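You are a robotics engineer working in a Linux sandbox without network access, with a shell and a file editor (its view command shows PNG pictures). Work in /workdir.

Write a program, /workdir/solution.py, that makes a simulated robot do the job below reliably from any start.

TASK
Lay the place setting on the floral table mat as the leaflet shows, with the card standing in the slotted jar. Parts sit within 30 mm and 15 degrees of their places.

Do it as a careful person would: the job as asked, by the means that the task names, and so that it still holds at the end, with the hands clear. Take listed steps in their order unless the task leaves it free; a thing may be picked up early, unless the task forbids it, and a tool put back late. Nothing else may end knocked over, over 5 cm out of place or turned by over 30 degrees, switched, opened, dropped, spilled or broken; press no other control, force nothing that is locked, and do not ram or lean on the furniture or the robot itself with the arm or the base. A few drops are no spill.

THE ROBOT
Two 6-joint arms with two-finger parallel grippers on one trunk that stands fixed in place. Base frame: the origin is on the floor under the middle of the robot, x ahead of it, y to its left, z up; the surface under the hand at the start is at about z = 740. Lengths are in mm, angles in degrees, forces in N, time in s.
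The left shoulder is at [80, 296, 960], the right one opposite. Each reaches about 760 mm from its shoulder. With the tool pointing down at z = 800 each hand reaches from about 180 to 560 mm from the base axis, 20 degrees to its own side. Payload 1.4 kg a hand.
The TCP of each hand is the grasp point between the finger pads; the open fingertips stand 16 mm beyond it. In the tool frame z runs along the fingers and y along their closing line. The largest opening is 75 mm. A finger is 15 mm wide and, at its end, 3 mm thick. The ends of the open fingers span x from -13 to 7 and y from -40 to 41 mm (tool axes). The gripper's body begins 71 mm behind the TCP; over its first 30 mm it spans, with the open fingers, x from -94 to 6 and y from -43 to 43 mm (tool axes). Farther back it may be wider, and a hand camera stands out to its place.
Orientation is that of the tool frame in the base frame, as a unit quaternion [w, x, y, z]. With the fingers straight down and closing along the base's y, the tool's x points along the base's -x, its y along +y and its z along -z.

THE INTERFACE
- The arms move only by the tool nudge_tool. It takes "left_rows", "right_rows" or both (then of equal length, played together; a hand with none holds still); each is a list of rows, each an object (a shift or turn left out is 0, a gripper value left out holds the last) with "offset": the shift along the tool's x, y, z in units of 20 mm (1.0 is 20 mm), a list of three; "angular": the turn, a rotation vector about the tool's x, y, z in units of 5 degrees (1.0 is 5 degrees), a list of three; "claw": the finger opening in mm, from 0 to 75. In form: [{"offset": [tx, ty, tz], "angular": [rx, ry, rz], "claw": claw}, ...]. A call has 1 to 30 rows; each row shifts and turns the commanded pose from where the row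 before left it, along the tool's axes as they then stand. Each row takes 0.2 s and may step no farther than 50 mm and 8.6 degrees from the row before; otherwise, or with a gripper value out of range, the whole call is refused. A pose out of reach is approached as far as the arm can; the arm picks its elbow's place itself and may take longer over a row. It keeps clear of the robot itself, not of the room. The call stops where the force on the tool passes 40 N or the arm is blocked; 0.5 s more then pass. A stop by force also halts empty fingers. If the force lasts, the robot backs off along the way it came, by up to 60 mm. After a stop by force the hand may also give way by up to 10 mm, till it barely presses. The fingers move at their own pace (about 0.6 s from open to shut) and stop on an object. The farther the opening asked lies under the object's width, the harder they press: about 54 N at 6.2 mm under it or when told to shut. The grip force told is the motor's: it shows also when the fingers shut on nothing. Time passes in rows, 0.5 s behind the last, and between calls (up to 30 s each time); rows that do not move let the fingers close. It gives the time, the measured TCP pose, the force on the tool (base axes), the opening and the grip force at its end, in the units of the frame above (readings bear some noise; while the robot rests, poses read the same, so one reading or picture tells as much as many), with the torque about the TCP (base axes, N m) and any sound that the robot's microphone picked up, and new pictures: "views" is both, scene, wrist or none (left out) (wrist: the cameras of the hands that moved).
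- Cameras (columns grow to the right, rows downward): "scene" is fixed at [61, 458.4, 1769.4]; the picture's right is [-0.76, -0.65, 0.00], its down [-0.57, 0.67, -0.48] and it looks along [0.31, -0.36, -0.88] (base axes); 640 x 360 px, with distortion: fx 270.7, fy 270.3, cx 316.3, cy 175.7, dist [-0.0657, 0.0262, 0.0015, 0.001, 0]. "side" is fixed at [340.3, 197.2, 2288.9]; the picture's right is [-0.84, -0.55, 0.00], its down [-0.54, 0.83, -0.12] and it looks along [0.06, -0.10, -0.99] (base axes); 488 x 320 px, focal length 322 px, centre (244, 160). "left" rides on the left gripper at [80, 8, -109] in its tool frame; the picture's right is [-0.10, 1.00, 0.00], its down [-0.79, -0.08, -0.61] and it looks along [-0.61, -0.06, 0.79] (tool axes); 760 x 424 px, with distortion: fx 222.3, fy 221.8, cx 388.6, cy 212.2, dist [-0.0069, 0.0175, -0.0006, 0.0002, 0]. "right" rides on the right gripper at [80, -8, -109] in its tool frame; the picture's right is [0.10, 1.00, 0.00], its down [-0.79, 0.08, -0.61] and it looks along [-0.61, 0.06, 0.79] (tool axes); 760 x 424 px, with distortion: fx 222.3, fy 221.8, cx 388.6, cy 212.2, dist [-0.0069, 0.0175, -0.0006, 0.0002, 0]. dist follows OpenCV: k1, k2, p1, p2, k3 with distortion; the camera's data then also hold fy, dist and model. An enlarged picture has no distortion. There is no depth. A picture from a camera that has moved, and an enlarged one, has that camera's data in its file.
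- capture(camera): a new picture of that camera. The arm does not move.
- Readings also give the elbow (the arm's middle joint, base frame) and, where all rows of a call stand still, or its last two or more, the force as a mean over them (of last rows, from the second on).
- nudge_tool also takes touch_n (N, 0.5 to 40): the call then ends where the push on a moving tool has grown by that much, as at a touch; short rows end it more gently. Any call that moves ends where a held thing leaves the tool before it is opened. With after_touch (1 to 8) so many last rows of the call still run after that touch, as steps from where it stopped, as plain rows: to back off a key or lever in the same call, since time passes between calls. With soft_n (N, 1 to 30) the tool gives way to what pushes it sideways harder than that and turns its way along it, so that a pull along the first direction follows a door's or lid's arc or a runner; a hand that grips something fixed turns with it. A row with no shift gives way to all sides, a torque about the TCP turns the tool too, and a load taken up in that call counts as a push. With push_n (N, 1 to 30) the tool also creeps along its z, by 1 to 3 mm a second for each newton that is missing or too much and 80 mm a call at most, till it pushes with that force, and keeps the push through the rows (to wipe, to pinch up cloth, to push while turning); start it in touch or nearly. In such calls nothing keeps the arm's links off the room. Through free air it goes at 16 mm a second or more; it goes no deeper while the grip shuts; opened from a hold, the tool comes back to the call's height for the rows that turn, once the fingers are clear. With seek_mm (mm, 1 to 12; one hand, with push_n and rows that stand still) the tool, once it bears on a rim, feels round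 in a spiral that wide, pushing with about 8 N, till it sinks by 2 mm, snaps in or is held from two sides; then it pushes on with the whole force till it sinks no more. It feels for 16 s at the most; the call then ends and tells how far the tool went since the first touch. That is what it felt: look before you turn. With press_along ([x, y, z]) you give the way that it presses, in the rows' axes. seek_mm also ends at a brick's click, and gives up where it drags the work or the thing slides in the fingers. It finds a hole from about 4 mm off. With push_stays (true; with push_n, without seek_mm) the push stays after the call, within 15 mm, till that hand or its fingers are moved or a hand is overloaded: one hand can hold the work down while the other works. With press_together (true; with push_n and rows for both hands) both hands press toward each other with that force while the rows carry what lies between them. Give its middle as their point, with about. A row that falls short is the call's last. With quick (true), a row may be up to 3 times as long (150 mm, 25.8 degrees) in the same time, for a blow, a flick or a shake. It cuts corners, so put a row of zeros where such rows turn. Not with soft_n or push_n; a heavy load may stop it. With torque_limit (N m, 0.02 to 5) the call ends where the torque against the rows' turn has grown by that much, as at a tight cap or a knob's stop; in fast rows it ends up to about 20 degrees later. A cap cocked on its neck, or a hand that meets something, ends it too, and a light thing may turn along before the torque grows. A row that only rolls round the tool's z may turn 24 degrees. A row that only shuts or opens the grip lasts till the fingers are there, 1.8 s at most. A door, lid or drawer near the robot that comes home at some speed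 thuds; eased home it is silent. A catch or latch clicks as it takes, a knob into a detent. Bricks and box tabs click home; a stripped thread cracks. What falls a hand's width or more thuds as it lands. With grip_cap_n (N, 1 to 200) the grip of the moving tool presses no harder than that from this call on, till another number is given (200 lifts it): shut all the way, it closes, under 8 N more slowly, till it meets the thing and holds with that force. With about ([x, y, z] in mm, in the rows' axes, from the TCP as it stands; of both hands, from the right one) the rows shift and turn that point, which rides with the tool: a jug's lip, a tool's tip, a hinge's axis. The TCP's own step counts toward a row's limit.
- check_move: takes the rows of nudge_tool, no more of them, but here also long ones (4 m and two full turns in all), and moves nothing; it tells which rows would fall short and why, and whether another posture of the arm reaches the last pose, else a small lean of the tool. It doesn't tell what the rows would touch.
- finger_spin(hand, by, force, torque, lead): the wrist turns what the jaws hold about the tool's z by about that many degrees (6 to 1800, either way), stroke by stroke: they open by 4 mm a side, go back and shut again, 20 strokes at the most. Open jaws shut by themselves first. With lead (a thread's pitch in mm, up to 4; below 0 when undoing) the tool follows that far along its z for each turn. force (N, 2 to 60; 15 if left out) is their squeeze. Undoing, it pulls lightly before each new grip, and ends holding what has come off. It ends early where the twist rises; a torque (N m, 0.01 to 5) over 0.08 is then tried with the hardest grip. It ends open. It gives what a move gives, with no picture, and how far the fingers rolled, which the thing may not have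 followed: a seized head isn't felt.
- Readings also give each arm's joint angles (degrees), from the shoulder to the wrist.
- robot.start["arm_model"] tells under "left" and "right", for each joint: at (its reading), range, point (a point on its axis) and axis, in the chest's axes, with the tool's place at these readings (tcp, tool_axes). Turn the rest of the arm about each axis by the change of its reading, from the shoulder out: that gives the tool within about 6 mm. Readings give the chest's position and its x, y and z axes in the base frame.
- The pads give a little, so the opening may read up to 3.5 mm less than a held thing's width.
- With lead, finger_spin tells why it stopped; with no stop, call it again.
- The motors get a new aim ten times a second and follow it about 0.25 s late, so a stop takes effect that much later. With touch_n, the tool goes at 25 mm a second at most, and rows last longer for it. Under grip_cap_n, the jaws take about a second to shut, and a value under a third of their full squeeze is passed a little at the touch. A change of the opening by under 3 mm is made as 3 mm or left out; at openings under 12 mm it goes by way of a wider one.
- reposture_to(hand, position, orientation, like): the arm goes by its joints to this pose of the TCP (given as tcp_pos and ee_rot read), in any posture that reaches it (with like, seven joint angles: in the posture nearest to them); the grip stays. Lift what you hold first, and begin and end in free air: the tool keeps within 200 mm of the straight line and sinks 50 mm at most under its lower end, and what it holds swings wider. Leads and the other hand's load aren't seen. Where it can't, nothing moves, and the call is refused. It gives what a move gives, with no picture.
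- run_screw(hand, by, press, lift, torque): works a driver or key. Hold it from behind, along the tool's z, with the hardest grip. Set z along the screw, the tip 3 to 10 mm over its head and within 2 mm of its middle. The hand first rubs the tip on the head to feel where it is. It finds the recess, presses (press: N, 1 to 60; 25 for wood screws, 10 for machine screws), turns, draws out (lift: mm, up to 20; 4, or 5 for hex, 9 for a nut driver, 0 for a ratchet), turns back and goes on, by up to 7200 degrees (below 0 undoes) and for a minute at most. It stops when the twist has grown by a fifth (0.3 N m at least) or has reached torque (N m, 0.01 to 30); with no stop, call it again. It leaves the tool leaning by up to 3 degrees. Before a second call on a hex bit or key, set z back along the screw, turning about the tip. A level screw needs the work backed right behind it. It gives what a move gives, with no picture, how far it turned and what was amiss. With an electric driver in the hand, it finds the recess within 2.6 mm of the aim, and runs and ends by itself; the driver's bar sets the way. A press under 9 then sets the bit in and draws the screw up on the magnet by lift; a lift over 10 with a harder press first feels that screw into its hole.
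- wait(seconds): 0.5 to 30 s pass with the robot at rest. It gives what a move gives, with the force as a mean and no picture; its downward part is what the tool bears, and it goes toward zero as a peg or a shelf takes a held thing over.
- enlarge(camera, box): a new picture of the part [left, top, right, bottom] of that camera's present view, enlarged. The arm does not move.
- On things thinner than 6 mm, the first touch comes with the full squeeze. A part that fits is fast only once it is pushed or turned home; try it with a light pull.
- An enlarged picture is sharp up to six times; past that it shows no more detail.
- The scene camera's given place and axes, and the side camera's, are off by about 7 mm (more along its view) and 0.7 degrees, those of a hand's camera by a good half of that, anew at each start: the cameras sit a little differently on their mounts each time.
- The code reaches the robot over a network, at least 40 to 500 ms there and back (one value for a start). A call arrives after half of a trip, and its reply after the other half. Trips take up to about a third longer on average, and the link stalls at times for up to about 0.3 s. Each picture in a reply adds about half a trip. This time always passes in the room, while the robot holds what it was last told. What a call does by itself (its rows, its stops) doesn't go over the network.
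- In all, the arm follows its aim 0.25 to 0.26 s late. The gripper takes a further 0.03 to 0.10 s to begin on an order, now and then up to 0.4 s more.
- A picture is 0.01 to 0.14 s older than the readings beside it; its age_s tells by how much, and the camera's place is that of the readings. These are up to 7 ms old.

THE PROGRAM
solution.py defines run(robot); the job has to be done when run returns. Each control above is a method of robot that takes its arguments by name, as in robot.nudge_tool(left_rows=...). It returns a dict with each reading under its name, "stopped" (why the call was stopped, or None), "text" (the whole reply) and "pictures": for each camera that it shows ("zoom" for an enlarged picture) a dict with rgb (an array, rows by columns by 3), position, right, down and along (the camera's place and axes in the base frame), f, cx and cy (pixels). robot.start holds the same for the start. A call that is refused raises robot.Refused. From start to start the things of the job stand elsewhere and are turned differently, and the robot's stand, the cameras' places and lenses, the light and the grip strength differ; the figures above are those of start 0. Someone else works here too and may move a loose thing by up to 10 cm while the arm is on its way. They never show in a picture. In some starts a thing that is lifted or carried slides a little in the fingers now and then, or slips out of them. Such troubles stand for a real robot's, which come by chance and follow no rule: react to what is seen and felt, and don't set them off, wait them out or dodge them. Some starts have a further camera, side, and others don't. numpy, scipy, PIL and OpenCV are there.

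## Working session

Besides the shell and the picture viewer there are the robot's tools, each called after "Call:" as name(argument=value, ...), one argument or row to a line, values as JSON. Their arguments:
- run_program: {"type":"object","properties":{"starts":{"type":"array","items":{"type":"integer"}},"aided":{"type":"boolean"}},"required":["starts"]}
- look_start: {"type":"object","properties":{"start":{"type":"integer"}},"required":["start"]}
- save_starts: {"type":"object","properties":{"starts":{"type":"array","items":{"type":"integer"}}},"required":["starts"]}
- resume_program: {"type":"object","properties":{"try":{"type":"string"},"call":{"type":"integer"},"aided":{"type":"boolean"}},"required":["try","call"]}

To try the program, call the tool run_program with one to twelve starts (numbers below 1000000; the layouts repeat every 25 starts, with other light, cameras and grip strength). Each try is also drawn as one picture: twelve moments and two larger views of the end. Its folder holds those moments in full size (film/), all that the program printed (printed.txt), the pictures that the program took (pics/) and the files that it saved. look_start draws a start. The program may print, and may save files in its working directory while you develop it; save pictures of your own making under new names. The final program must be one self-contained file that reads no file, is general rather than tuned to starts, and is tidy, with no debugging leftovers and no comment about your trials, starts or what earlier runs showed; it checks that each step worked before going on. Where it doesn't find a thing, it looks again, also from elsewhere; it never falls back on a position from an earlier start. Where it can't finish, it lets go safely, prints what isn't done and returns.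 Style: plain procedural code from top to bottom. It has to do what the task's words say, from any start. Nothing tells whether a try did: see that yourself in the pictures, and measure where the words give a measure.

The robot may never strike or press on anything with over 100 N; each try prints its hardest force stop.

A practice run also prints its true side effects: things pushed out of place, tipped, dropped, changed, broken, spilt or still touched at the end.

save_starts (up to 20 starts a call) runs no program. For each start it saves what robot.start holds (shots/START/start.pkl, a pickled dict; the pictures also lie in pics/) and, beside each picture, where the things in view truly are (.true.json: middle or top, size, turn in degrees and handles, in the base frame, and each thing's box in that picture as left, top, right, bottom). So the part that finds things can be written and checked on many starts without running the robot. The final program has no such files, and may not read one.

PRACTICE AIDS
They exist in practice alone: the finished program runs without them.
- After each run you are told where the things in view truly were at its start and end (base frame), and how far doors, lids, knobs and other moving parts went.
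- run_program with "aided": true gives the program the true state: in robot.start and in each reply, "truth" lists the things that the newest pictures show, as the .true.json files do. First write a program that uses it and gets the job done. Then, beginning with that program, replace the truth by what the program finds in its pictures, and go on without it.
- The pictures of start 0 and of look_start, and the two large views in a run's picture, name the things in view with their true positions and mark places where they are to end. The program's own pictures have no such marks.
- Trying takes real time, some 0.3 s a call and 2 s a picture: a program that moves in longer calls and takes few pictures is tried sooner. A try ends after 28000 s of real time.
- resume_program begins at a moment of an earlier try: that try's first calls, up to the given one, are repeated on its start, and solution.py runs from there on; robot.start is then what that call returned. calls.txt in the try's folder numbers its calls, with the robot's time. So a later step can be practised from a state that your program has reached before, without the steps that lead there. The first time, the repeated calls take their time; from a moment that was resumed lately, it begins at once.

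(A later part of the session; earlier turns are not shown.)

Call:
run_program(
  starts=[51,72,41,67,73,70,71],
  aided=true,
)

```text
start 51: the program ran to its end; ended at 3227 s after 1191 calls; force stops 0; side effects: none; picture: runs/022_start51/film.png
truly, at the start (base frame, mm): blue-rimmed plate middle [329.0, 330.0, 780.0], turned -61.0 degrees; small lattice plate middle [289.0, -454.0, 780.0], turned -111.0 degrees; blue floral bowl middle [541.0, -349.0, 774.0], turned -22.0 degrees; bamboo fork middle [784.0, 195.0, 746.0], turned -57.0 degrees; bamboo spoon middle [568.0, 407.0, 764.0], turned -8.0 degrees; green glass middle [708.0, -473.0, 790.0], turned -43.0 degrees; slotted jar middle [581.0, 233.0, 761.0], turned -110.0 degrees; green-edged card middle [687.0, 182.0, 774.0], turned -111.0 degrees; floral table mat middle [416.0, -50.0, 742.0], turned -90.0 degrees; plate riser middle [289.0, -454.0, 755.0], turned -111.0 degrees; cutlery rest middle [600.0, 418.0, 749.0], turned -88.0 degrees
truly, at the end (base frame, mm): blue-rimmed plate middle [397.0, -49.0, 755.0], turned -81.0 degrees; small lattice plate middle [394.0, -51.0, 759.0], turned -110.0 degrees; blue floral bowl middle [403.0, -55.0, 786.0], turned 19.0 degrees; bamboo fork middle [367.0, 131.0, 751.0], turned -90.0 degrees; bamboo spoon middle [371.0, -231.0, 751.0], turned -85.0 degrees; green glass middle [536.0, -222.0, 795.0], turned 7.0 degrees; slotted jar middle [527.0, 118.0, 766.0], turned -87.0 degrees; green-edged card middle [725.0, 185.0, 761.0], turned -81.0 degrees; plate riser middle [289.0, -454.0, 755.0], turned -111.0 degrees; plate riser middle [329.0, 330.0, 755.0], turned -61.0 degrees; cutlery rest middle [600.0, 418.0, 749.0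], turned -88.0 degrees
the card does not come to lie in its place
the card does not come to lie in its place
the card has to wait for the jar
Not done: jar, card

start 72: the program ran to its end; ended at 2314 s after 656 calls; force stops 0; side effects: none; picture: runs/022_start72/film.png
truly, at the start (base frame, mm): blue-rimmed plate middle [301.0, 375.0, 780.0], turned -97.0 degrees; small lattice plate middle [291.0, -425.0, 780.0], turned -98.0 degrees; blue floral bowl middle [576.0, -366.0, 774.0], turned -178.0 degrees; bamboo fork middle [782.0, 326.0, 746.0], turned -61.0 degrees; bamboo spoon middle [569.0, 373.0, 764.0], turned 176.0 degrees; green glass middle [636.0, -517.0, 790.0], turned 128.0 degrees; slotted jar middle [578.0, 230.0, 761.0], turned -74.0 degrees; green-edged card middle [675.0, 308.0, 774.0], turned -122.0 degrees; plate riser middle [301.0, 375.0, 755.0], turned -97.0 degrees; floral table mat middle [416.0, -50.0, 742.0], turned -90.0 degrees; cutlery rest middle [542.0, 371.0, 749.0], turned -94.0 degrees; card block middle [675.0, 308.0, 750.0], turned -122.0 degrees; plate riser middle [291.0, -425.0, 755.0], turned -98.0 degrees
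truly, at the end (base frame, mm): blue-rimmed plate middle [398.0, -54.0, 755.0], turned -117.0 degrees; small lattice plate middle [395.0, -58.0, 759.0], turned -95.0 degrees; blue floral bowl middle [398.0, -51.0, 786.0], turned -128.0 degrees; bamboo fork middle [823.0, 323.0, 746.0], turned -35.0 degrees; bamboo spoon middle [371.0, -234.0, 751.0], turned -90.0 degrees; green glass middle [539.0, -217.0, 795.0], turned -172.0 degrees; slotted jar middle [539.0, 118.0, 766.0], turned -88.0 degrees; green-edged card middle [538.0, 119.0, 802.0], turned -88.0 degrees; plate riser middle [301.0, 375.0, 755.0], turned -97.0 degrees; plate riser middle [291.0, -425.0, 755.0], turned -98.0 degrees; cutlery rest middle [542.0, 371.0, 749.0], turned -94.0 degrees
the arms find no way to move the spoon
the fork does not come to lie in its place
the arms find no way to move the fork
the arms find no way to move the fork
Not done: bowl, fork

start 41: the program ran to its end; ended at 1085 s after 340 calls; force stops 0; side effects: none; picture: runs/022_start41/film.png
truly, at the start (base frame, mm): blue-rimmed plate middle [286.0, 332.0, 780.0], turned -89.0 degrees; small lattice plate middle [289.0, -397.0, 780.0], turned -99.0 degrees; blue floral bowl middle [527.0, -450.0, 774.0], turned 131.0 degrees; bamboo fork middle [482.0, 346.0, 764.0], turned -15.0 degrees; bamboo spoon middle [700.0, 288.0, 746.0], turned -171.0 degrees; green glass middle [465.0, -600.0, 790.0], turned -106.0 degrees; slotted jar middle [619.0, 511.0, 761.0], turned -129.0 degrees; green-edged card middle [614.0, 244.0, 774.0], turned -88.0 degrees; plate riser middle [289.0, -397.0, 755.0], turned -99.0 degrees; cutlery rest middle [516.0, 378.0, 749.0], turned -92.0 degrees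; card block middle [614.0, 244.0, 750.0], turned -88.0 degrees; floral table mat middle [366.0, -50.0, 742.0], turned -90.0 degrees; place setting leaflet middle [698.0, -50.0, 873.0], turned -81.0 degrees
truly, at the end (base frame, mm): blue-rimmed plate middle [347.0, -49.0, 755.0], turned -90.0 degrees; small lattice plate middle [344.0, -50.0, 759.0], turned -99.0 degrees; blue floral bowl middle [351.0, -45.0, 786.0], turned -164.0 degrees; bamboo fork middle [315.0, 131.0, 751.0], turned -90.0 degrees; bamboo spoon middle [318.0, -230.0, 751.0], turned -91.0 degrees; green glass middle [486.0, -217.0, 795.0], turned -46.0 degrees; slotted jar middle [489.0, 104.0, 766.0], turned 91.0 degrees; green-edged card middle [489.0, 105.0, 802.0], turned -89.0 degrees; plate riser middle [289.0, -397.0, 755.0], turned -99.0 degrees; plate riser middle [286.0, 332.0, 755.0], turned -89.0 degrees; cutlery rest middle [516.0, 378.0, 749.0], turned -92.0 degrees; floral table mat middle [366.0, -50.0, 742.0], turned -90.0 degrees
The place setting is laid.

start 67: the program ran to its end; ended at 3576 s after 1181 calls; force stops 0; side effects: lay block tipped; picture: runs/022_start67/film.png
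truly, at the start (base frame, mm): blue-rimmed plate middle [277.0, 394.0, 780.0], turned -77.0 degrees; small lattice plate middle [254.0, -368.0, 780.0], turned -97.0 degrees; blue floral bowl middle [494.0, -313.0, 774.0], turned 89.0 degrees; bamboo fork middle [512.0, 453.0, 764.0], turned 179.0 degrees; bamboo spoon middle [566.0, 453.0, 764.0], turned 179.0 degrees; green glass middle [493.0, -451.0, 790.0], turned -36.0 degrees; slotted jar middle [540.0, 316.0, 761.0], turned -176.0 degrees; green-edged card middle [710.0, 232.0, 774.0], turned -103.0 degrees; plate riser middle [277.0, 394.0, 755.0], turned -77.0 degrees; plate riser middle [254.0, -368.0, 755.0], turned -97.0 degrees; cutlery rest middle [539.0, 450.0, 749.0], turned -91.0 degrees; floral table mat middle [366.0, 0.0, 742.0], turned -90.0 degrees
truly, at the end (base frame, mm): blue-rimmed plate middle [341.0, -2.0, 755.0], turned -87.0 degrees; small lattice plate middle [344.0, -5.0, 759.0], turned -84.0 degrees; blue floral bowl middle [344.0, -8.0, 786.0], turned 141.0 degrees; bamboo fork middle [316.0, 179.0, 751.0], turned 90.0 degrees; bamboo spoon middle [322.0, -182.0, 751.0], turned -90.0 degrees; green glass middle [480.0, -165.0, 795.0], turned 0.0 degrees; slotted jar middle [483.0, 170.0, 766.0], turned 89.0 degrees; green-edged card middle [650.0, 235.0, 741.0], turned -98.0 degrees; plate riser middle [254.0, -368.0, 755.0], turned -97.0 degrees; plate riser middle [277.0, 394.0, 755.0], turned -77.0 degrees; cutlery rest middle [539.0, 450.0, 749.0], turned -91.0 degrees
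the card has to wait for the jar
the card does not come to lie in its place
the card does not come to lie in its place
Not done: card

start 73: the program ran to its end; ended at 884 s after 289 calls; force stops 0; side effects: none; picture: runs/022_start73/film.png
truly, at the start (base frame, mm): blue-rimmed plate middle [302.0, 308.0, 780.0], turned -91.0 degrees; small lattice plate middle [318.0, -443.0, 780.0], turned -80.0 degrees; blue floral bowl middle [593.0, -451.0, 774.0], turned -95.0 degrees; bamboo fork middle [706.0, 396.0, 750.0], turned 97.0 degrees; bamboo spoon middle [458.0, 85.0, 751.0], turned -116.0 degrees; green glass middle [729.0, -523.0, 790.0], turned 128.0 degrees; slotted jar middle [500.0, 271.0, 761.0], turned -100.0 degrees; green-edged card middle [725.0, 185.0, 774.0], turned -99.0 degrees; floral table mat middle [416.0, -100.0, 742.0], turned -90.0 degrees; plate riser middle [318.0, -443.0, 755.0], turned -80.0 degrees; place setting leaflet middle [722.0, -101.0, 873.0], turned -87.0 degrees
truly, at the end (base frame, mm): blue-rimmed plate middle [395.0, -102.0, 755.0], turned -101.0 degrees; small lattice plate middle [392.0, -103.0, 759.0], turned -19.0 degrees; blue floral bowl middle [400.0, -105.0, 786.0], turned -32.0 degrees; bamboo fork middle [368.0, 78.0, 751.0], turned -90.0 degrees; bamboo spoon middle [365.0, -281.0, 751.0], turned -89.0 degrees; green glass middle [537.0, -273.0, 795.0], turned -171.0 degrees; slotted jar middle [536.0, 69.0, 766.0], turned -89.0 degrees; green-edged card middle [536.0, 65.0, 802.0], turned -89.0 degrees; plate riser middle [318.0, -443.0, 755.0], turned -80.0 degrees; plate riser middle [302.0, 308.0, 755.0], turned -91.0 degrees; floral table mat middle [416.0, -100.0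, 742.0], turned -90.0 degrees
The place setting is laid.

start 70: the program ran to its end; ended at 1576 s after 471 calls; force stops 0; side effects: none; picture: runs/022_start70/film.png
truly, at the start (base frame, mm): blue-rimmed plate middle [277.0, 475.0, 780.0], turned -64.0 degrees; small lattice plate middle [244.0, -301.0, 780.0], turned -83.0 degrees; blue floral bowl middle [626.0, -252.0, 774.0], turned -177.0 degrees; bamboo fork middle [452.0, 215.0, 751.0], turned 117.0 degrees; bamboo spoon middle [586.0, 592.0, 751.0], turned -5.0 degrees; green glass middle [512.0, -455.0, 790.0], turned -31.0 degrees; slotted jar middle [517.0, 359.0, 761.0], turned -64.0 degrees; green-edged card middle [641.0, 363.0, 774.0], turned -107.0 degrees; plate riser middle [244.0, -301.0, 755.0], turned -83.0 degrees; floral table mat middle [366.0, 50.0, 742.0], turned -90.0 degrees; cutlery rest middle [539.0, 537.0, 749.0], turned -77.0 degrees; card block middle [641.0, 363.0, 750.0], turned -107.0 degrees
truly, at the end (base frame, mm): blue-rimmed plate middle [339.0, 48.0, 755.0], turned -54.0 degrees; small lattice plate middle [337.0, 49.0, 759.0], turned -61.0 degrees; blue floral bowl middle [347.0, 49.0, 786.0], turned -119.0 degrees; bamboo fork middle [312.0, 228.0, 751.0], turned -90.0 degrees; bamboo spoon middle [313.0, -132.0, 751.0], turned -90.0 degrees; green glass middle [486.0, -121.0, 795.0], turned 9.0 degrees; slotted jar middle [472.0, 167.0, 768.0], turned 22.0 degrees; green-edged card middle [641.0, 363.0, 774.0], turned -107.0 degrees; plate riser middle [244.0, -301.0, 755.0], turned -83.0 degrees; plate riser middle [277.0, 475.0, 755.0], turned -64.0 degrees; cutlery rest middle [539.0, 537.0, 749.0], turned -77.0 degrees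; floral table mat middle [366.0, 50.0, 742.0], turned -90.0 degrees
the arms find no way to move the jar
the card has to wait for the jar
the arms find no way to move the jar
the card has to wait for the jar
the arms find no way to move the jar
the card has to wait for the jar
Not done: jar, card

start 71: the program ran to its end; ended at 842 s after 285 calls; force stops 0; side effects: none; picture: runs/022_start71/film.png
truly, at the start (base frame, mm): blue-rimmed plate middle [327.0, 490.0, 780.0], turned -79.0 degrees; small lattice plate middle [275.0, -320.0, 780.0], turned -68.0 degrees; blue floral bowl middle [543.0, -291.0, 774.0], turned -156.0 degrees; bamboo fork middle [695.0, 501.0, 749.0], turned -66.0 degrees; bamboo spoon middle [333.0, 266.0, 751.0], turned 81.0 degrees; green glass middle [550.0, -490.0, 790.0], turned -126.0 degrees; slotted jar middle [588.0, 121.0, 761.0], turned 169.0 degrees; green-edged card middle [630.0, 339.0, 774.0], turned -94.0 degrees; floral table mat middle [366.0, 50.0, 742.0], turned -90.0 degrees; plate riser middle [275.0, -320.0, 755.0], turned -68.0 degrees; card block middle [630.0, 339.0, 750.0], turned -94.0 degrees; cutlery rest middle [556.0, 501.0, 749.0], turned -84.0 degrees
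truly, at the end (base frame, mm): blue-rimmed plate middle [342.0, 50.0, 755.0], turned -69.0 degrees; small lattice plate middle [337.0, 51.0, 759.0], turned -48.0 degrees; blue floral bowl middle [350.0, 48.0, 786.0], turned -105.0 degrees; bamboo fork middle [316.0, 232.0, 751.0], turned -90.0 degrees; bamboo spoon middle [317.0, -130.0, 751.0], turned -87.0 degrees; green glass middle [488.0, -117.0, 795.0], turned -66.0 degrees; slotted jar middle [488.0, 216.0, 766.0], turned 91.0 degrees; green-edged card middle [488.0, 213.0, 802.0], turned -88.0 degrees; plate riser middle [275.0, -320.0, 755.0], turned -68.0 degrees; plate riser middle [327.0, 490.0, 755.0], turned -79.0 degrees; cutlery rest middle [557.0, 498.0, 749.0], turned -85.0 degrees; floral table mat middle [366.0, 50.0, 742.0], turned -90.0 degrees
The place setting is laid.
```

```bash
cd /workdir; L(){ grep -v '^#' runs/$1/log.txt; }; L 022_start67 | grep -nE "fork|card|jar|out_of" | cut -c1-175 | head -48
```

```text
12:search @68 jar v10 0.80 seen0.7 [225 379 740 -16] err[-327   65    0] yaw70 next[0.81] (3s)
13:search @68 card v10 0.78 seen1.0 [725 229 747 -13] err[3 0 0] yaw-0 next[0.29] (4s)
16:search @72 fork v10 0.56 seen1.0 [523 455 760 -91] err[-2  4  3] yaw-0 next[0.51] (9s)
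17:search @76 fork v2 0.73 seen1.0 [524 453 756 -91] err[-1  3 -2] yaw0 next[0.51] (3s)
56:search @209 fork v2 0.69 seen1.0 [525 451 753 -91] err[ 0  0 -5] yaw0 next[0.52] (3s)
57:plan_move @209 fork        l c  48 via [408. 398. -90.] q[ 17  62  59  58 -18 -70]->[ 13  38 109  34 -21 -75] mis0 at[-6.  0. 18.] out0 (11s)
58:glance @211 fork 0.72 seen0.9 moved[-1.  5.] [524 456 749 -91] err[-1  6 -9] yaw-0 (0s)
59:take @215 fork True width 11.5 (0s)
60:search @223 fork v2 0.73 seen1.0 [408 397 741 -90] err[-2  2  2] yaw0 next[0.42] (3s)
61:plan_move @223 fork        l c   5 last q[ 10  39 108  39  -1 100]->[-21  34 116  36   0 -21] mis0 at[-10.   0.  16.] out0 (8s)
62:glance @225 fork 0.72 seen1.0 moved[ 4. -1.] [412 396 740 -90] err[2 1 0] yaw0 (0s)
63:take @229 fork True width 11.5 (0s)
65:search @237 fork v2 0.73 seen1.0 [353 255 740 -33] err[  0  -1 -13] yaw0 tilt179 next[0.53] (3s)
67:plan_move @238 fork        l c   2 last q[-11  33 118  33   0  23]->[-21  34 116  36   0 -21] mis0 at[-10.   0.  16.] out0 (11s)
68:glance @241 fork 0.73 seen1.0 moved[-0.  2.] [353 257 743 -33] err[  0   1 -11] yaw1 tilt179 (0s)
69:take @245 fork True width 11.5 (0s)
70:search @253 fork v2 0.71 seen1.0 [328 178 743   0] err[  0   0 -14] yaw-0 tilt180 next[0.46] (3s)
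72:lay @254 fork DONE off [-1. -0.  0. -0.] (51s)
80:search @279 jar v2 NONE (1s)
81:search @285 jar v3 0.40 seen1.0 [326 176 745 -55] err[-226 -137    6] yaw31 next[0.37] (1s)
82:search @289 jar v2 0.40 seen1.0 [337 147 745 -54] err[-215 -166    6] yaw33 next[0.39] (1s)
83:search @291 jar v3 0.33 seen1.0 [371 149 745 -66] err[-181 -164    6] yaw20 next[0.31] (1s)
84:search @293 jar v4 0.31 seen1.0 [336 147 745 -54] err[-215 -166    6] yaw32 next[0.28] (2s)
85:search @297 jar v2 0.37 seen1.0 [466 233 740 -90] err[-86 -81   0] yaw-4 next[0.35] (1s)
86:search @299 jar v3 0.30 seen1.0 [370 207 745  97] err[-182 -106    6] yaw3 next[0.23] (2s)
87:search @318 jar v8 0.85 seen1.0 [552 314 740 -87] err[0 0 0] yaw-1 next[0.49] (3s)
88:search @323 jar v2 0.86 seen1.0 [551 312 740 -84] err[-1 -1  0] yaw2 next[] (1s)
89:plan_move @323 jar         l c   5 last q[  3  66  52  62  -9 -52]->[-17  57  70  50   4  23] mis0 at[ 0.  0. 25.] out0 (2s)
90:glance @327 jar 0.72 seen1.0 moved[3. 3.] [554 315 740 -87] err[2 2 0] yaw-1 (0s)
91:take @330 jar True width 44.8 (0s)
92:search @340 jar v2 0.62 seen1.0 [501 166 745   0] err[1 0 0] yaw0 next[] (1s)
94:lay @341 jar DONE off [ 3. -2.  0.  0.] (32s)
95:search @345 card v2 0.65 seen1.0 [731 223 747 -10] err[ 9 -5  0] yaw4 next[0.22] (2s)
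96:plan_move @345 card        l c  79 last q[-4 77 38 27 23 82]->[-11  48  73  58  29  77] mis43 at[ 0.  0. 52.] out0 (31s)
97:glance @348 card 0.55 seen0.9 moved[-2.  2.] [729 226 747 -17] err[ 7 -3  0] yaw-3 (0s)
98:take @352 card False width 26.2 (0s)
99:search @356 card v2 0.78 seen1.0 [727 229 747 -11] err[6 2 0] yaw1 next[] (2s)
100:plan_move @356 card        l c  76 last q[-3 76 40 27 25 85]->[-11  48  73  58  29  77] mis43 at[ 0.  0. 52.] out0 (35s)
101:glance @360 card 0.55 seen0.9 moved[ 2. -5.] [729 225 747 -15] err[ 7 -3  0] yaw-3 (0s)
102:take @364 card False width 26.2 (0s)
103:search @368 card v2 0.75 seen1.0 [736 227 747  -9] err[5 2 0] yaw-0 next[] (2s)
104:plan_move @368 card        l c  85 last q[-4 79 32 30 23 82]->[-11  48  73  58  29  77] mis43 at[ 0.  0. 52.] out0 (27s)
105:make_room @368 card False (0s)
106:glance @373 card 0.54 seen0.9 moved[ 4. -7.] [740 220 747 -11] err[ 8 -4  0] yaw-3 (0s)
107:take @377 card True width 0.0 (0s)
108:glance @380 jar 0.58 seen1.0 moved[-8. -3.] [493 163 745  11] err[1 3 0] yaw-1 (0s)
109:slot_card @384 True (0s)
110:search @390 card v2 0.17 seen1.0 [442 202 747 -54] err[-219  -30   34] yaw-46 tilt90 next[] (1s)
```

```bash
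cd /workdir; ls; ls src tools runs | head -100; wc -l src/*.py
```

```text
build.sh
pics
runs
shots
solution.py
src
start0
tools
view
runs:
002_start1
004_start3
005_start5
006_start5
007_start2
007_start5
007_start7
008_start5
009_start2
010_start5
011_start5
012_start5
013_start17
013_start5
014_start5
015_start5
016_start1
016_start22
017_start0
017_start10
017_start11
017_start12
017_start13
017_start2
017_start3
017_start4
017_start6
017_start7
017_start8
017_start9
018_start0
018_start17
018_start23
018_start5
019_start0
019_start17
019_start2
019_start5
020_start27
020_start28
020_start29
020_start39
020_start40
020_start41
020_start43
020_start44
021_start22
021_start27
021_start41
021_start43
021_start44
022_start41
022_start51
022_start67
022_start70
022_start71
022_start72
022_start73

src:
10_base.py
20_room.py
30_motion.py
40_camera.py
45_look.py
50_see.py
55_find.py
60_plan.py
70_handle.py
80_clear.py
85_start.py
90_task.py

tools:
calviews.py
data.py
devhook.py
fit2.py
fitmodel.py
handview.py
lib0.py
lib1.py
main_cal.py
main_cal2.py
main_fric.py
main_full.py
main_grip.py
main_phys.py
main_q.py
main_survey.py
matfit.py
mont.py
offline.py
plan_all.py
rooms.py
sub.py
summ.py
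summ2.py
tmpl.py
  201 src/10_base.py
  137 src/20_room.py
  184 src/30_motion.py
  216 src/40_camera.py
   69 src/45_look.py
  224 src/50_see.py
  107 src/55_find.py
  197 src/60_plan.py
  128 src/70_handle.py
  100 src/80_clear.py
   23 src/85_start.py
   72 src/90_task.py
 1658 total
```

```bash
cd /workdir; cat src/10_base.py src/20_room.py src/30_motion.py
```

```text
"""Lay the place setting on the floral mat in the order and at the places that the leaflet shows.

Lengths are in mm and angles in degrees. Poses are 4 x 4 matrices in the base frame, alone or stacked.
A thing's frame has its origin at the middle of its underside, with z up and x along its heading.
"""
from types import SimpleNamespace

import cv2
import numpy as np
from numpy.linalg import inv, norm
from scipy.ndimage import map_coordinates
from scipy.optimize import least_squares, minimize
from scipy.spatial.transform import Rotation

HANDS = ("left", "right")
TABLE = 740.0
MAT_TOP = TABLE + 5
MAT_HALF = np.array([175.0, 230.0])
MAT_LINE = np.array([166.6, 221.0])

# The leaflet's steps: place of each part on the mat (away from the diner, to the left, up).
PLACES = {
    "big plate": (-20, 0, 0),
    "small plate": (-20, 0, 4),
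    "bowl": (-20, 0, 8),
    "spoon": (-50, -180, 0),
    "fork": (-48, 180, 0),
    "glass": (120, -170, 0),
    "jar": (120, 170, 0),
    "card": (120, 170, 30),
}
PLATES = ("big plate", "small plate")
CUTLERY = ("spoon", "fork")
MASS = {"big plate": 0.62, "small plate": 0.35, "bowl": 0.25, "fork": 0.03, "spoon": 0.03, "glass": 0.2, "jar": 0.08,
        "card": 0.0}

S = SimpleNamespace()


class Unfinished(Exception):
    """A step could not be done."""


# ---------------------------------------------------------------- poses

def turn(axis, degrees):
    angle = np.radians(np.asarray(degrees, float))
    pose = np.zeros(angle.shape + (4, 4))
    i, j = (axis + 1) % 3, (axis + 2) % 3
    pose[..., axis, axis] = pose[..., 3, 3] = 1
    pose[..., i, i] = pose[..., j, j] = np.cos(angle)
    pose[..., j, i], pose[..., i, j] = np.sin(angle), -np.sin(angle)
    return pose


def shift(x, y, z):
    offset = np.stack(np.broadcast_arrays(x, y, z), -1)
    pose = np.tile(np.eye(4), offset.shape[:-1] + (1, 1))
    pose[..., :3, 3] = offset
    return pose


def standing(x, y, z, yaw=0.0):
    return shift(x, y, z) @ turn(2, yaw)


def from_vector(vector):
    """The pose of a shift followed by a rotation vector."""
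    pose = shift(*vector[:3])
    pose[:3, :3] = Rotation.from_rotvec(vector[3:6], degrees=True).as_matrix()
    return pose


def to_vector(pose):
    return np.r_[pose[:3, 3], Rotation.from_matrix(pose[:3, :3]).as_rotvec(degrees=True)]


def apply(pose, points):
    return np.asarray(points, float) @ np.swapaxes(pose[..., :3, :3], -1, -2) + pose[..., None, :3, 3]


def yaw_of(pose):
    return np.degrees(np.arctan2(pose[1, 0], pose[0, 0]))


def wrap(angle, period=360):
    return (angle + period / 2) % period - period / 2


def apart(a, b):
    """The level distance between two poses."""
    return norm(a[..., :2, 3] - b[..., :2, 3], axis=-1)


def grid(*axes):
    return np.stack(np.meshgrid(*axes, indexing="ij"), -1).reshape(-1, len(axes)).astype(float)


def ring(radius, z=0.0, count=36):
    angle = np.linspace(0, 2 * np.pi, count, endpoint=False)
    return np.c_[radius * np.cos(angle), radius * np.sin(angle), np.full(count, z)]


def between(a, b, step):
    """Poses on the straight way from a to b, at most step mm and step / 5 degrees apart."""
    rotation = to_vector(inv(a) @ b)[3:]
    count = int(np.ceil(max(norm(b[:3, 3] - a[:3, 3]) / step, 5 * norm(rotation) / step, 1)))
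    return np.array([shift(*(t * (b - a)[:3, 3])) @ a @ from_vector(np.r_[0, 0, 0, t * rotation])
                     for t in np.linspace(0, 1, count + 1)[1:]])


# ---------------------------------------------------------------- arm model

SIDE = {"left": 1, "right": -1}
LINKS = ((2, (20, 0, 0)), (1, (0, 0, 264)), (1, (-60, 0, 245)), (1, (0, 0, 74)), (0, (0, 0, 0)), (2, (44, 0, 166.3)))
JOINT_LOW = np.array([-125, -45, 27, -85, -85, -115])
JOINT_HIGH = np.array([125, 112, 152, 85, 85, 115])
ARM_WEIGHTS = ((1, 1.2, (0, 0, -132)), (2, 1.0, (30, 0, -122)), (3, 0.8, (0, 0, -18)), (5, 0.8, (-35, 0, -100)))
SERVO_GIVE = np.degrees(1 / np.array([80, 80, 80, 10, 10, 10]))
SERVO_FRICTION = np.array([0.12, 0.38, 0.15, 0.25, 0.2, 0.18])

# What the motors do not tell: joint offsets, pose of the arm's foot, pose of the camera on the hand, sag.
ERROR_MEAN = np.r_[np.zeros(10), -1.1, np.zeros(7), 0.04, 0.04, 0.2, 0.6]
ERROR_SPREAD = np.r_[0.6, 0.6, 0.6, 3, 2.5, 3, 12, 5, 3, 0.3, 0.4, 0.2, 3, 3, 4, 0.3, 0.3, 0.1, 0.02, 0.04, 0.2, 0.4]
BACKLASH = np.array([0, 0.01, 0.01, 0.15, 0.08, 0.08])


def foot(hand, error=None):
    pose = shift(60, 300 * SIDE[hand], 960)
    return pose if error is None else pose @ from_vector(error[6:12])


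def chain(joints):
    """The frame at the end of each link, from the arm's foot."""
    frames = [np.eye(4)]
    for index, (axis, length) in enumerate(LINKS):
        frames.append(frames[-1] @ turn(axis, joints[..., index]) @ shift(*length))
    return frames[1:]


def solve_joints(tool):
    """Joint angles for a tool pose given from the arm's foot. Out of reach the elbow comes out straight."""
    wrist = tool[..., :3, 3] - 44 * tool[..., :3, 0] - 166.3 * tool[..., :3, 2]
    swing = np.degrees(np.arctan2(wrist[..., 1], wrist[..., 0]))
    local = turn(2, -swing) @ tool
    pitch = np.arctan2(local[..., 0, 2], local[..., 2, 2]) % (2 * np.pi)
    out = np.hypot(wrist[..., 0], wrist[..., 1]) - 20 - 74 * np.sin(pitch)
    up = wrist[..., 2] - 74 * np.cos(pitch)
    upper, fore = 264, np.hypot(60, 245)
    bend = np.arccos(np.clip((out ** 2 + up ** 2 - upper ** 2 - fore ** 2) / (2 * upper * fore), -1, 1))
    shoulder = np.arctan2(out, up) - np.arctan2(fore * np.sin(bend), upper + fore * np.cos(bend))
    elbow = bend + np.arctan2(60, 245)
    lean = -np.arcsin(np.clip(local[..., 1, 2], -1, 1))
    roll = np.arctan2(local[..., 1, 0], local[..., 1, 1])
    return np.degrees(np.stack([np.radians(swing), shoulder, elbow, pitch - shoulder - elbow, lean, roll], -1))


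def weight_torque(frames, weights):
    """The torque on each joint from weights, each given as the link that bears it, its mass and its centre."""
    torque = np.zeros(frames[-1].shape[:-2] + (6,))
    for link, mass, centre in weights:
        for index in range(1, link + 1):
            lever = (frames[link] @ np.r_[centre, 1])[..., :3] - frames[index - 1][..., :3, 3]
            axis = frames[index][..., :3, LINKS[index][0]]
            torque[..., index] += 9.81e-3 * mass * (axis[..., 1] * lever[..., 0] - axis[..., 0] * lever[..., 1])
    return torque


def load_weights(hand):
    if S.load is None or S.load.hand != hand:
        return ()
    return ((5, MASS[S.load.name], S.load.pose[:3, 3]),)


def joint_error(hand, joints, error):
    """True minus read joint angles: offset, sag under the weight of arm and load, and play."""
    torque = weight_torque(chain(joints), ARM_WEIGHTS + load_weights(hand))
    return error[:6] + np.r_[0, error[18:22], 0.2] * torque + BACKLASH * np.tanh(torque / 0.05)


def true_tool(hand, joints, error=None):
    """Where the tool really is at these read joint angles."""
    error = S.error[hand] if error is None else error
    return foot(hand, error) @ chain(joints + joint_error(hand, joints, error))[-1]


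def true_camera(hand, joints, error=None):
    error = S.error[hand] if error is None else error
    return true_tool(hand, joints, error) @ from_vector(error[12:18]) @ S.mount[hand]


def joints_for(hand, tool):
    """The read joint angles at which the tool really has this pose."""
    joints = solve_joints(inv(foot(hand, S.error[hand])) @ tool)
    return joints - joint_error(hand, joints, S.error[hand])


def joint_margin(joints):
    return np.minimum(joints - JOINT_LOW, JOINT_HIGH - joints).min(-1)


# ---------------------------------------------------------------- shapes and clearance

PLATFORM_FRONT = 165.0
# Round things: a profile of (radius, height) and its half thickness.
PROFILES = {
    "big plate": (((0, 2), (88, 2), (133, 18)), 2),
    "small plate": (((0, 2), (68, 2), (103, 18)), 2),
    "big riser": (((0, 15), (52, 15)), 15),
    "small riser": (((0, 15), (42, 15)), 15),
    "bowl": (((0, 3), (26, 3), (47, 24), (58, 46), (64, 65)), 2.5),
    "glass": (((0, 2), (29, 2), (29, 50), (29, 98)), 2),
    "jar": (((0, 20), (0, 22)), 23),
}
# Other things: boxes from their low to their high corner.
BOXES = {
    "fork": (((-97, -6.5, 0), (30, 6.5, 13)), ((30, -13, 0), (98, 13, 10))),
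    "spoon": (((-96, -6.5, 0), (32, 6.5, 13)), ((32, -20, 0), (97, 20, 12))),
    "card": (((-1, -40, 0), (1, 40, 55)),),
    "block": (((-20, -50, 0), (20, 50, 20)),),
    "rest": (((-50, -85, 0), (50, 85, 8)), ((-50, -85, 0), (50, -60, 18)), ((-50, 60, 0), (50, 85, 18))),
    "mat": (((-175, -230, -5), (175, 230, 0)),),
    "table": (((-220, -625, -40), (480, 625, 0)),),
    "trunk": (((-110, -436, 798), (PLATFORM_FRONT, 436, 862)), ((-110, -100, 0), (110, 100, 800))),
    "walls": (((-900, 640, -900), (900, 999, 900)), ((495, -999, -900), (999, 999, 900))),
    "unseen": (((-400, -700, 0), (500, 700, 110)), ((205, -320, 0), (500, 320, 280))),
    "leaflet": (((0, -210, 0), (300, 210, 265)),),
}
SUPPORTS = ("table", "mat")
# What a part may stand on or in, and how far above that thing's underside.
STANDS = {"big plate": {"big riser": 30}, "small plate": {"small riser": 30, "big plate": 4}, "bowl": {"small plate": 4},
          "card": {"block": 7, "jar": 30}}
LEAFLET_LEAN = 27.0
FAR = 40.0


def bounds(name):
    """The low and the high corner of a thing, in its own frame."""
    if name in PROFILES:
        (radius, height), thickness = PROFILES[name][0][-1], PROFILES[name][1]
        return np.array([-radius - thickness, -radius - thickness, 0]), np.array([radius, radius, height]) + thickness
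    return np.min(BOXES[name], axis=(0, 1)), np.max(BOXES[name], axis=(0, 1))


def distance_to(name, local):
    """Distance to a thing from points in its own frame; negative inside it and under a rim."""
    if name in PROFILES:
        profile, thickness = PROFILES[name]
        radius, height = np.hypot(local[..., 0], local[..., 1]), local[..., 2]
        nearest = np.inf
        for (r0, z0), (r1, z1) in zip(profile, profile[1:] + ((profile[-1][0], thickness - 0.1),)):
            t = np.clip(((radius - r0) * (r1 - r0) + (height - z0) * (z1 - z0)) / ((r1 - r0) ** 2 + (z1 - z0) ** 2), 0, 1)
            nearest = np.minimum(nearest, np.hypot(radius - r0 - t * (r1 - r0), height - z0 - t * (z1 - z0)))
        under = (radius < profile[-1][0]) & (height > 0) & (height < np.interp(radius, *zip(*profile)))
        return np.where(under, -nearest, nearest) - thickness
    beyond = [np.maximum(np.array(low) - local, local - np.array(high)) for low, high in BOXES[name]]
    if name == "leaflet":
        beyond[0][..., 0] = -local @ turn(1, LEAFLET_LEAN)[:3, 0]
    return np.min([norm(np.maximum(b, 0), axis=-1) + np.minimum(b.max(-1), 0) for b in beyond], axis=0)


def surface_points(name):
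    """Points that outline a thing, in its own frame."""
    if name == "jar":
        return np.vstack([ring(15, 0, 8), ring(23, 21, 12), ring(15, 43, 8)])
    if name in PROFILES:
        profile, thickness = PROFILES[name]
        return np.vstack([ring(r + thickness, max(z - thickness, 0), 8 + int(r / 4)) for r, z in profile[1:]])
    return np.vstack([grid(*[np.linspace(a, b, 2 + int((b - a) / 25)) for a, b in zip(low, high)])
                      for low, high in BOXES[name]])


def finger_points(opening, side):
    outline = np.array([(7, 16), (-4, 16), (7, 6), (-12, 6), (7, -5), (-21, -5), (7, -17), (-29, -17), (7, -30),
                        (-40, -30), (7, -43), (-25, -43), (-58, -43), (7, -57), (-25, -57), (-60, -57), (-94, -52)])
    inner = np.full(len(outline), opening / 2)
    return np.vstack([np.c_[outline[:, 0], side * y, outline[:, 1]] for y in (inner, inner + 3 + 0.3 * (16 - outline[:, 1]))])


def fingertips(opening):
    points = np.vstack([finger_points(opening, side) for side in (-1, 1)])
    return points[points[:, 2] == points[:, 2].max()]


def hand_balls(opening):
    """The hand as balls (x, y, z, radius) in the tool frame; away from the fingertips they include a margin."""
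    fingers = np.vstack([finger_points(opening, side) for side in (-1, 1)])
    rail = grid((-91, -60, -28, 3), (-42, -14, 14, 42), (-68, -84))
    rest = [(-44, 0, -110, 34), (-44, 0, -140, 34), (-44, 0, -170, 36), (-82, 0, -98, 16),
            (10, 0, -124, 14), (35, 0, -124, 14), (60, 0, -124, 14), (86, 0, -116, 18)]
    return np.vstack([np.c_[fingers, np.clip(-fingers[:, 2] / 30, 0, 2)], np.c_[rail, np.full(len(rail), 5)], rest])


def arm_balls(hand, joints, opening):
    """Centres and radii of balls round the hand, what it holds, the wrist and the forearm."""
    error = S.error[hand]
    frames = [foot(hand, error) @ frame for frame in chain(joints + joint_error(hand, joints, error))]
    balls = hand_balls(opening)
    if S.load and S.load.hand == hand:
        points = apply(S.load.pose, surface_points(S.load.name))
        balls = np.vstack([balls, np.c_[points, np.zeros(len(points))]])
    elbow, wrist = frames[1][..., None, :3, 3], frames[2][..., None, :3, 3]
    forearm = elbow + np.array([0, 0.3, 0.55, 0.8, 1])[:, None] * (wrist - elbow)
    centres = [apply(frames[5], balls[:, :3]), apply(frames[3], [(-58, 0, 0), (35, 0, -35)]), forearm]
    return np.concatenate(centres, -2), np.r_[balls[:, 3], 50, 34, 55, 50, 45, 45, 48]


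def room_distance(points, names, radii=0.0):
    """Distance from balls to the named things, up to FAR."""
    radii = np.broadcast_to(radii, points.shape[:-1])
    nearest = np.full(points.shape[:-1], FAR)
    for name in names:
        low, high = bounds(name)
        local = (points - S.things[name][:3, 3]) @ S.things[name][:3, :3]
        near = (np.abs(local - (low + high) / 2) - (high - low) / 2).max(-1) < FAR + radii
        nearest[near] = np.minimum(nearest[near], distance_to(name, local[near]) - radii[near])
    return nearest


def all_but(*names):
    return [name for name in S.things if name not in names]


def ground(point):
    """The height of the mat or the table under a point."""
    return MAT_TOP if (np.abs(apply(inv(S.things["mat"]), [point])[0, :2]) < MAT_HALF).all() else TABLE


def clearance(hand, joints, opening, names):
    """How far the arm stays from the named things and from the other arm."""
    centres, radii = arm_balls(hand, joints, opening)
    other = HANDS[hand == "left"]
    others, sizes = arm_balls(other, parked(other), 0)
    big, large = radii > 20, sizes > 20
    gaps = norm(centres[..., big, None, :] - others[large], axis=-1) - radii[big, None] - sizes[large]
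    return np.minimum(room_distance(centres, names, radii).min(-1), gaps.min((-1, -2), initial=np.inf) - 40)


# ---------------------------------------------------------------- moving

def parked(hand):
    return np.array([25.0 * SIDE[hand], -12, 108, 72, 0, 0])


def read_joints(hand):
    """The joint angles that belong to the last read tool pose."""
    w, x, y, z = S.reading[hand + "_ee_rot"]
    tool = shift(*S.reading[hand + "_tcp_pos"])
    tool[:3, :3] = Rotation.from_quat([x, y, z, w]).as_matrix()
    return solve_joints(inv(foot(hand)) @ tool)


def tool_now(hand):
    return true_tool(hand, read_joints(hand))


def opening_now(hand):
    return max(S.reading[hand + "_opening"], 0.0)


def sag(hand, joints):
    """By how much the load pulls the joints from their command."""
    return SERVO_GIVE * weight_torque(chain(joints), load_weights(hand))


def regain(hand):
    """After a stop, make the command known again by ordering the pose that holds the hand where it is."""
    for each in HANDS:
        S.aim[each] = S.command[each] = read_joints(each)
    command = S.aim[hand] - sag(hand, S.aim[hand])
    pose = foot(hand) @ chain(command)[-1]
    try:
        S.reading = S.robot.reposture_to(hand=hand, position=pose[:3, 3].tolist(), like=list(S.reading[hand + "_joint angles"]),
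                                         orientation=np.roll(Rotation.from_matrix(pose[:3, :3]).as_quat(), 1).tolist())
        S.command[hand] = command
    except S.robot.Refused:
        pass


def send(hand, rows, **options):
    """Play rows on one hand. False if the arm was stopped."""
    for first in range(0, len(rows), 30):
        S.reading = S.robot.nudge_tool(**{hand + "_rows": rows[first:first + 30]}, **options)
        if S.reading["stopped"]:
            regain(hand)
            return False
    return True


def follow(hand, joints, opening=None, trim=0.0, **options):
    """Go through these joint angles. The command makes up for the load and for friction, and ends with the trim."""
    joints = np.vstack([S.aim[hand], joints])
    slack = [S.slack[hand]]
    for step in np.diff(joints, axis=0):
        slack.append(np.clip(slack[-1] + 2 * step, -SERVO_FRICTION, SERVO_FRICTION))
    commands = joints - sag(hand, joints) + slack
    blend = np.minimum(np.arange(len(joints)) / min(len(joints) - 1, 3), 1)[:, None]
    commands += (1 - blend) * (S.command[hand] - commands[0]) + blend * trim
    corners = chain(commands)[-1]
    poses = np.concatenate([corners[:1]] + [between(a, b, 42) for a, b in zip(corners, corners[1:])])
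    steps = [to_vector(step) for step in inv(poses[:-1]) @ poses[1:]]
    rows = [{"offset": (step[:3] / 20).tolist(), "angular": (step[3:] / 5).tolist()} for step in steps]
    if opening is not None:
        rows[0]["claw"] = float(opening)
    S.aim[hand], S.command[hand], S.slack[hand], S.trim[hand] = joints[-1], commands[-1], slack[-1], trim
    return send(hand, rows, **options)


def stay(hand, rows, trim=0.0):
    return follow(hand, np.tile(S.aim[hand], (rows, 1)), trim=trim)


def aim_miss(hand):
    """Where the aim lies from the tool: shift and turn in the tool's axes."""
    return to_vector(inv(tool_now(hand)) @ true_tool(hand, S.aim[hand]))


def settle(hand, tolerance=1.5, tries=4):
    """Take up what the soft joints leave between the aim and the tool."""
    for _ in range(tries):
        miss = aim_miss(hand)
        if norm(miss[:3]) < tolerance and norm(miss[3:]) < 0.8:
            break
        behind = S.aim[hand] - read_joints(hand)
        S.slack[hand] = np.clip(S.slack[hand] + behind, -SERVO_FRICTION, SERVO_FRICTION)
        if not stay(hand, 2, np.clip(S.trim[hand] + 0.7 * behind, -4, 4)):
            return False
    return True


def glide(hand, tool, step=10, **options):
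    """Move the tool straight to a true pose."""
    return follow(hand, joints_for(hand, between(true_tool(hand, S.aim[hand]), tool, step)), **options)


def set_fingers(hand, opening, **options):
    send(hand, [{"claw": float(opening)}], **options)
    return opening_now(hand)


def joint_line(a, b):
    return np.linspace(a, b, 2 + int(np.abs(b - a).max() / 1.5))


def paced(path):
    """Joint angles along a path in steps that fit one row; slower, and gentle at the ends, with a load."""
    poses = chain(path)[-1]
    steps = np.array([to_vector(step) for step in inv(poses[:-1]) @ poses[1:]])
    rows = np.r_[0, np.cumsum(np.maximum(norm(steps[:, :3], axis=1) / 38, norm(steps[:, 3:], axis=1) / 7.6))]
    share = np.linspace(0, 1, int(rows[-1] * (2.2 if S.load else 1)) + 2)[1:]
    share = (1 - np.cos(np.pi * share)) / 2 if S.load else share
    return np.stack([np.interp(share * rows[-1], rows, joint) for joint in path.T], -1)


def raised(hand, joints, height):
    """Joint angles with the tool higher up and, where that is out of reach, nearer."""
    tool = true_tool(hand, joints)
    inward = foot(hand)[:2, 3] - tool[:2, 3]
    for back in (0, 30, 70):
        higher = joints_for(hand, shift(*(back * inward / norm(inward)), height) @ tool)
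        if joint_margin(higher) > 0:
            return higher
    return np.clip(higher, JOINT_LOW, JOINT_HIGH)


def routes(hand, start, goal):
    """Ways between two postures, each as a list of paths: first those that keep a load level, lower before higher."""
    if S.load:
        first, last = true_tool(hand, np.array([start, goal])) @ S.load.pose
        for up, down, out in ((0, 0, 0), (25, 25, 0), (0, 0, 50), (25, 25, 50), (60, 0, 0), (0, 60, 0), (60, 60, 0),
                              (60, 60, 50), (110, 110, 0)):
            a, b = shift(0, 0, up) @ first, shift(0, 0, down) @ last
            across = np.concatenate([a[None], between(a, b, 12)])
            across[:, 0, 3] += out * np.sin(np.linspace(0, np.pi, len(across)))
            pieces = [np.concatenate([first[None], between(first, a, 12)]), across, np.concatenate([b[None], between(b, last, 12)])]
            paths = [joints_for(hand, piece @ inv(S.load.pose)) for piece in pieces if norm(piece[0] - piece[-1]) > 0]
            if paths and joint_margin(np.vstack(paths)).min() > -1:
                yield paths
    yield [joint_line(start, goal)]
    middle = np.array([(start[0] + goal[0]) / 2, 5, 90, 65, 0, 0])
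    heights = ((0, 25), (25, 0), (25, 25), (0, 60), (60, 0), (60, 60), (0, 120), (120, 0), (120, 120))
    for up, down, via in [(*pair, []) for pair in heights] + [(height, height, [middle]) for height in (0, 50, 120) if not S.load]:
        corners = [start, raised(hand, start, up), *via, raised(hand, goal, down), goal]
        yield [joint_line(a, b) for a, b in zip(corners, corners[1:])]


def find_way(hand, start, goal, opening):
    """The first clear way between two postures, in steps of one row, or None."""
    ends = clearance(hand, np.array([start, goal]), opening, S.things)
    for paths in routes(hand, start, goal):
        checked = np.vstack(paths)
        places = chain(checked)[-1][:, :3, 3]
        needed = np.min([end - 1 + 0.15 * norm(places - places[index], axis=1) for end, index in zip(ends, (0, -1))], axis=0)
        if (clearance(hand, checked, opening, S.things) >= np.minimum(needed, 14 if S.load else 18)).all():
            return np.vstack([paced(path) for path in paths])
    return None


def travel(hand, goal, opening=None):
    """Take the hand to these joint angles and let it come to rest, with the other hand out of the way."""
    other = HANDS[hand == "left"]
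    if S.working == other:
        park(other)
    S.working = hand
    way = find_way(hand, S.aim[hand], goal, max(opening_now(hand), opening or 0))
    if way is None or not follow(hand, np.vstack([way, [goal] * 4]), opening):
        return False
    if norm(aim_miss(hand)[:3]) > 15:
        regain(hand)
        return follow(hand, paced(joint_line(S.aim[hand], goal))) and norm(aim_miss(hand)[:3]) < 15
    return True


def park(hand):
    S.working = None
    for _ in range(3):
        if np.abs(S.aim[hand] - parked(hand)).max() < 1 or travel(hand, parked(hand)):
            break
        follow(hand, paced(joint_line(S.aim[hand], raised(hand, S.aim[hand], 40))))
    S.working = None
```

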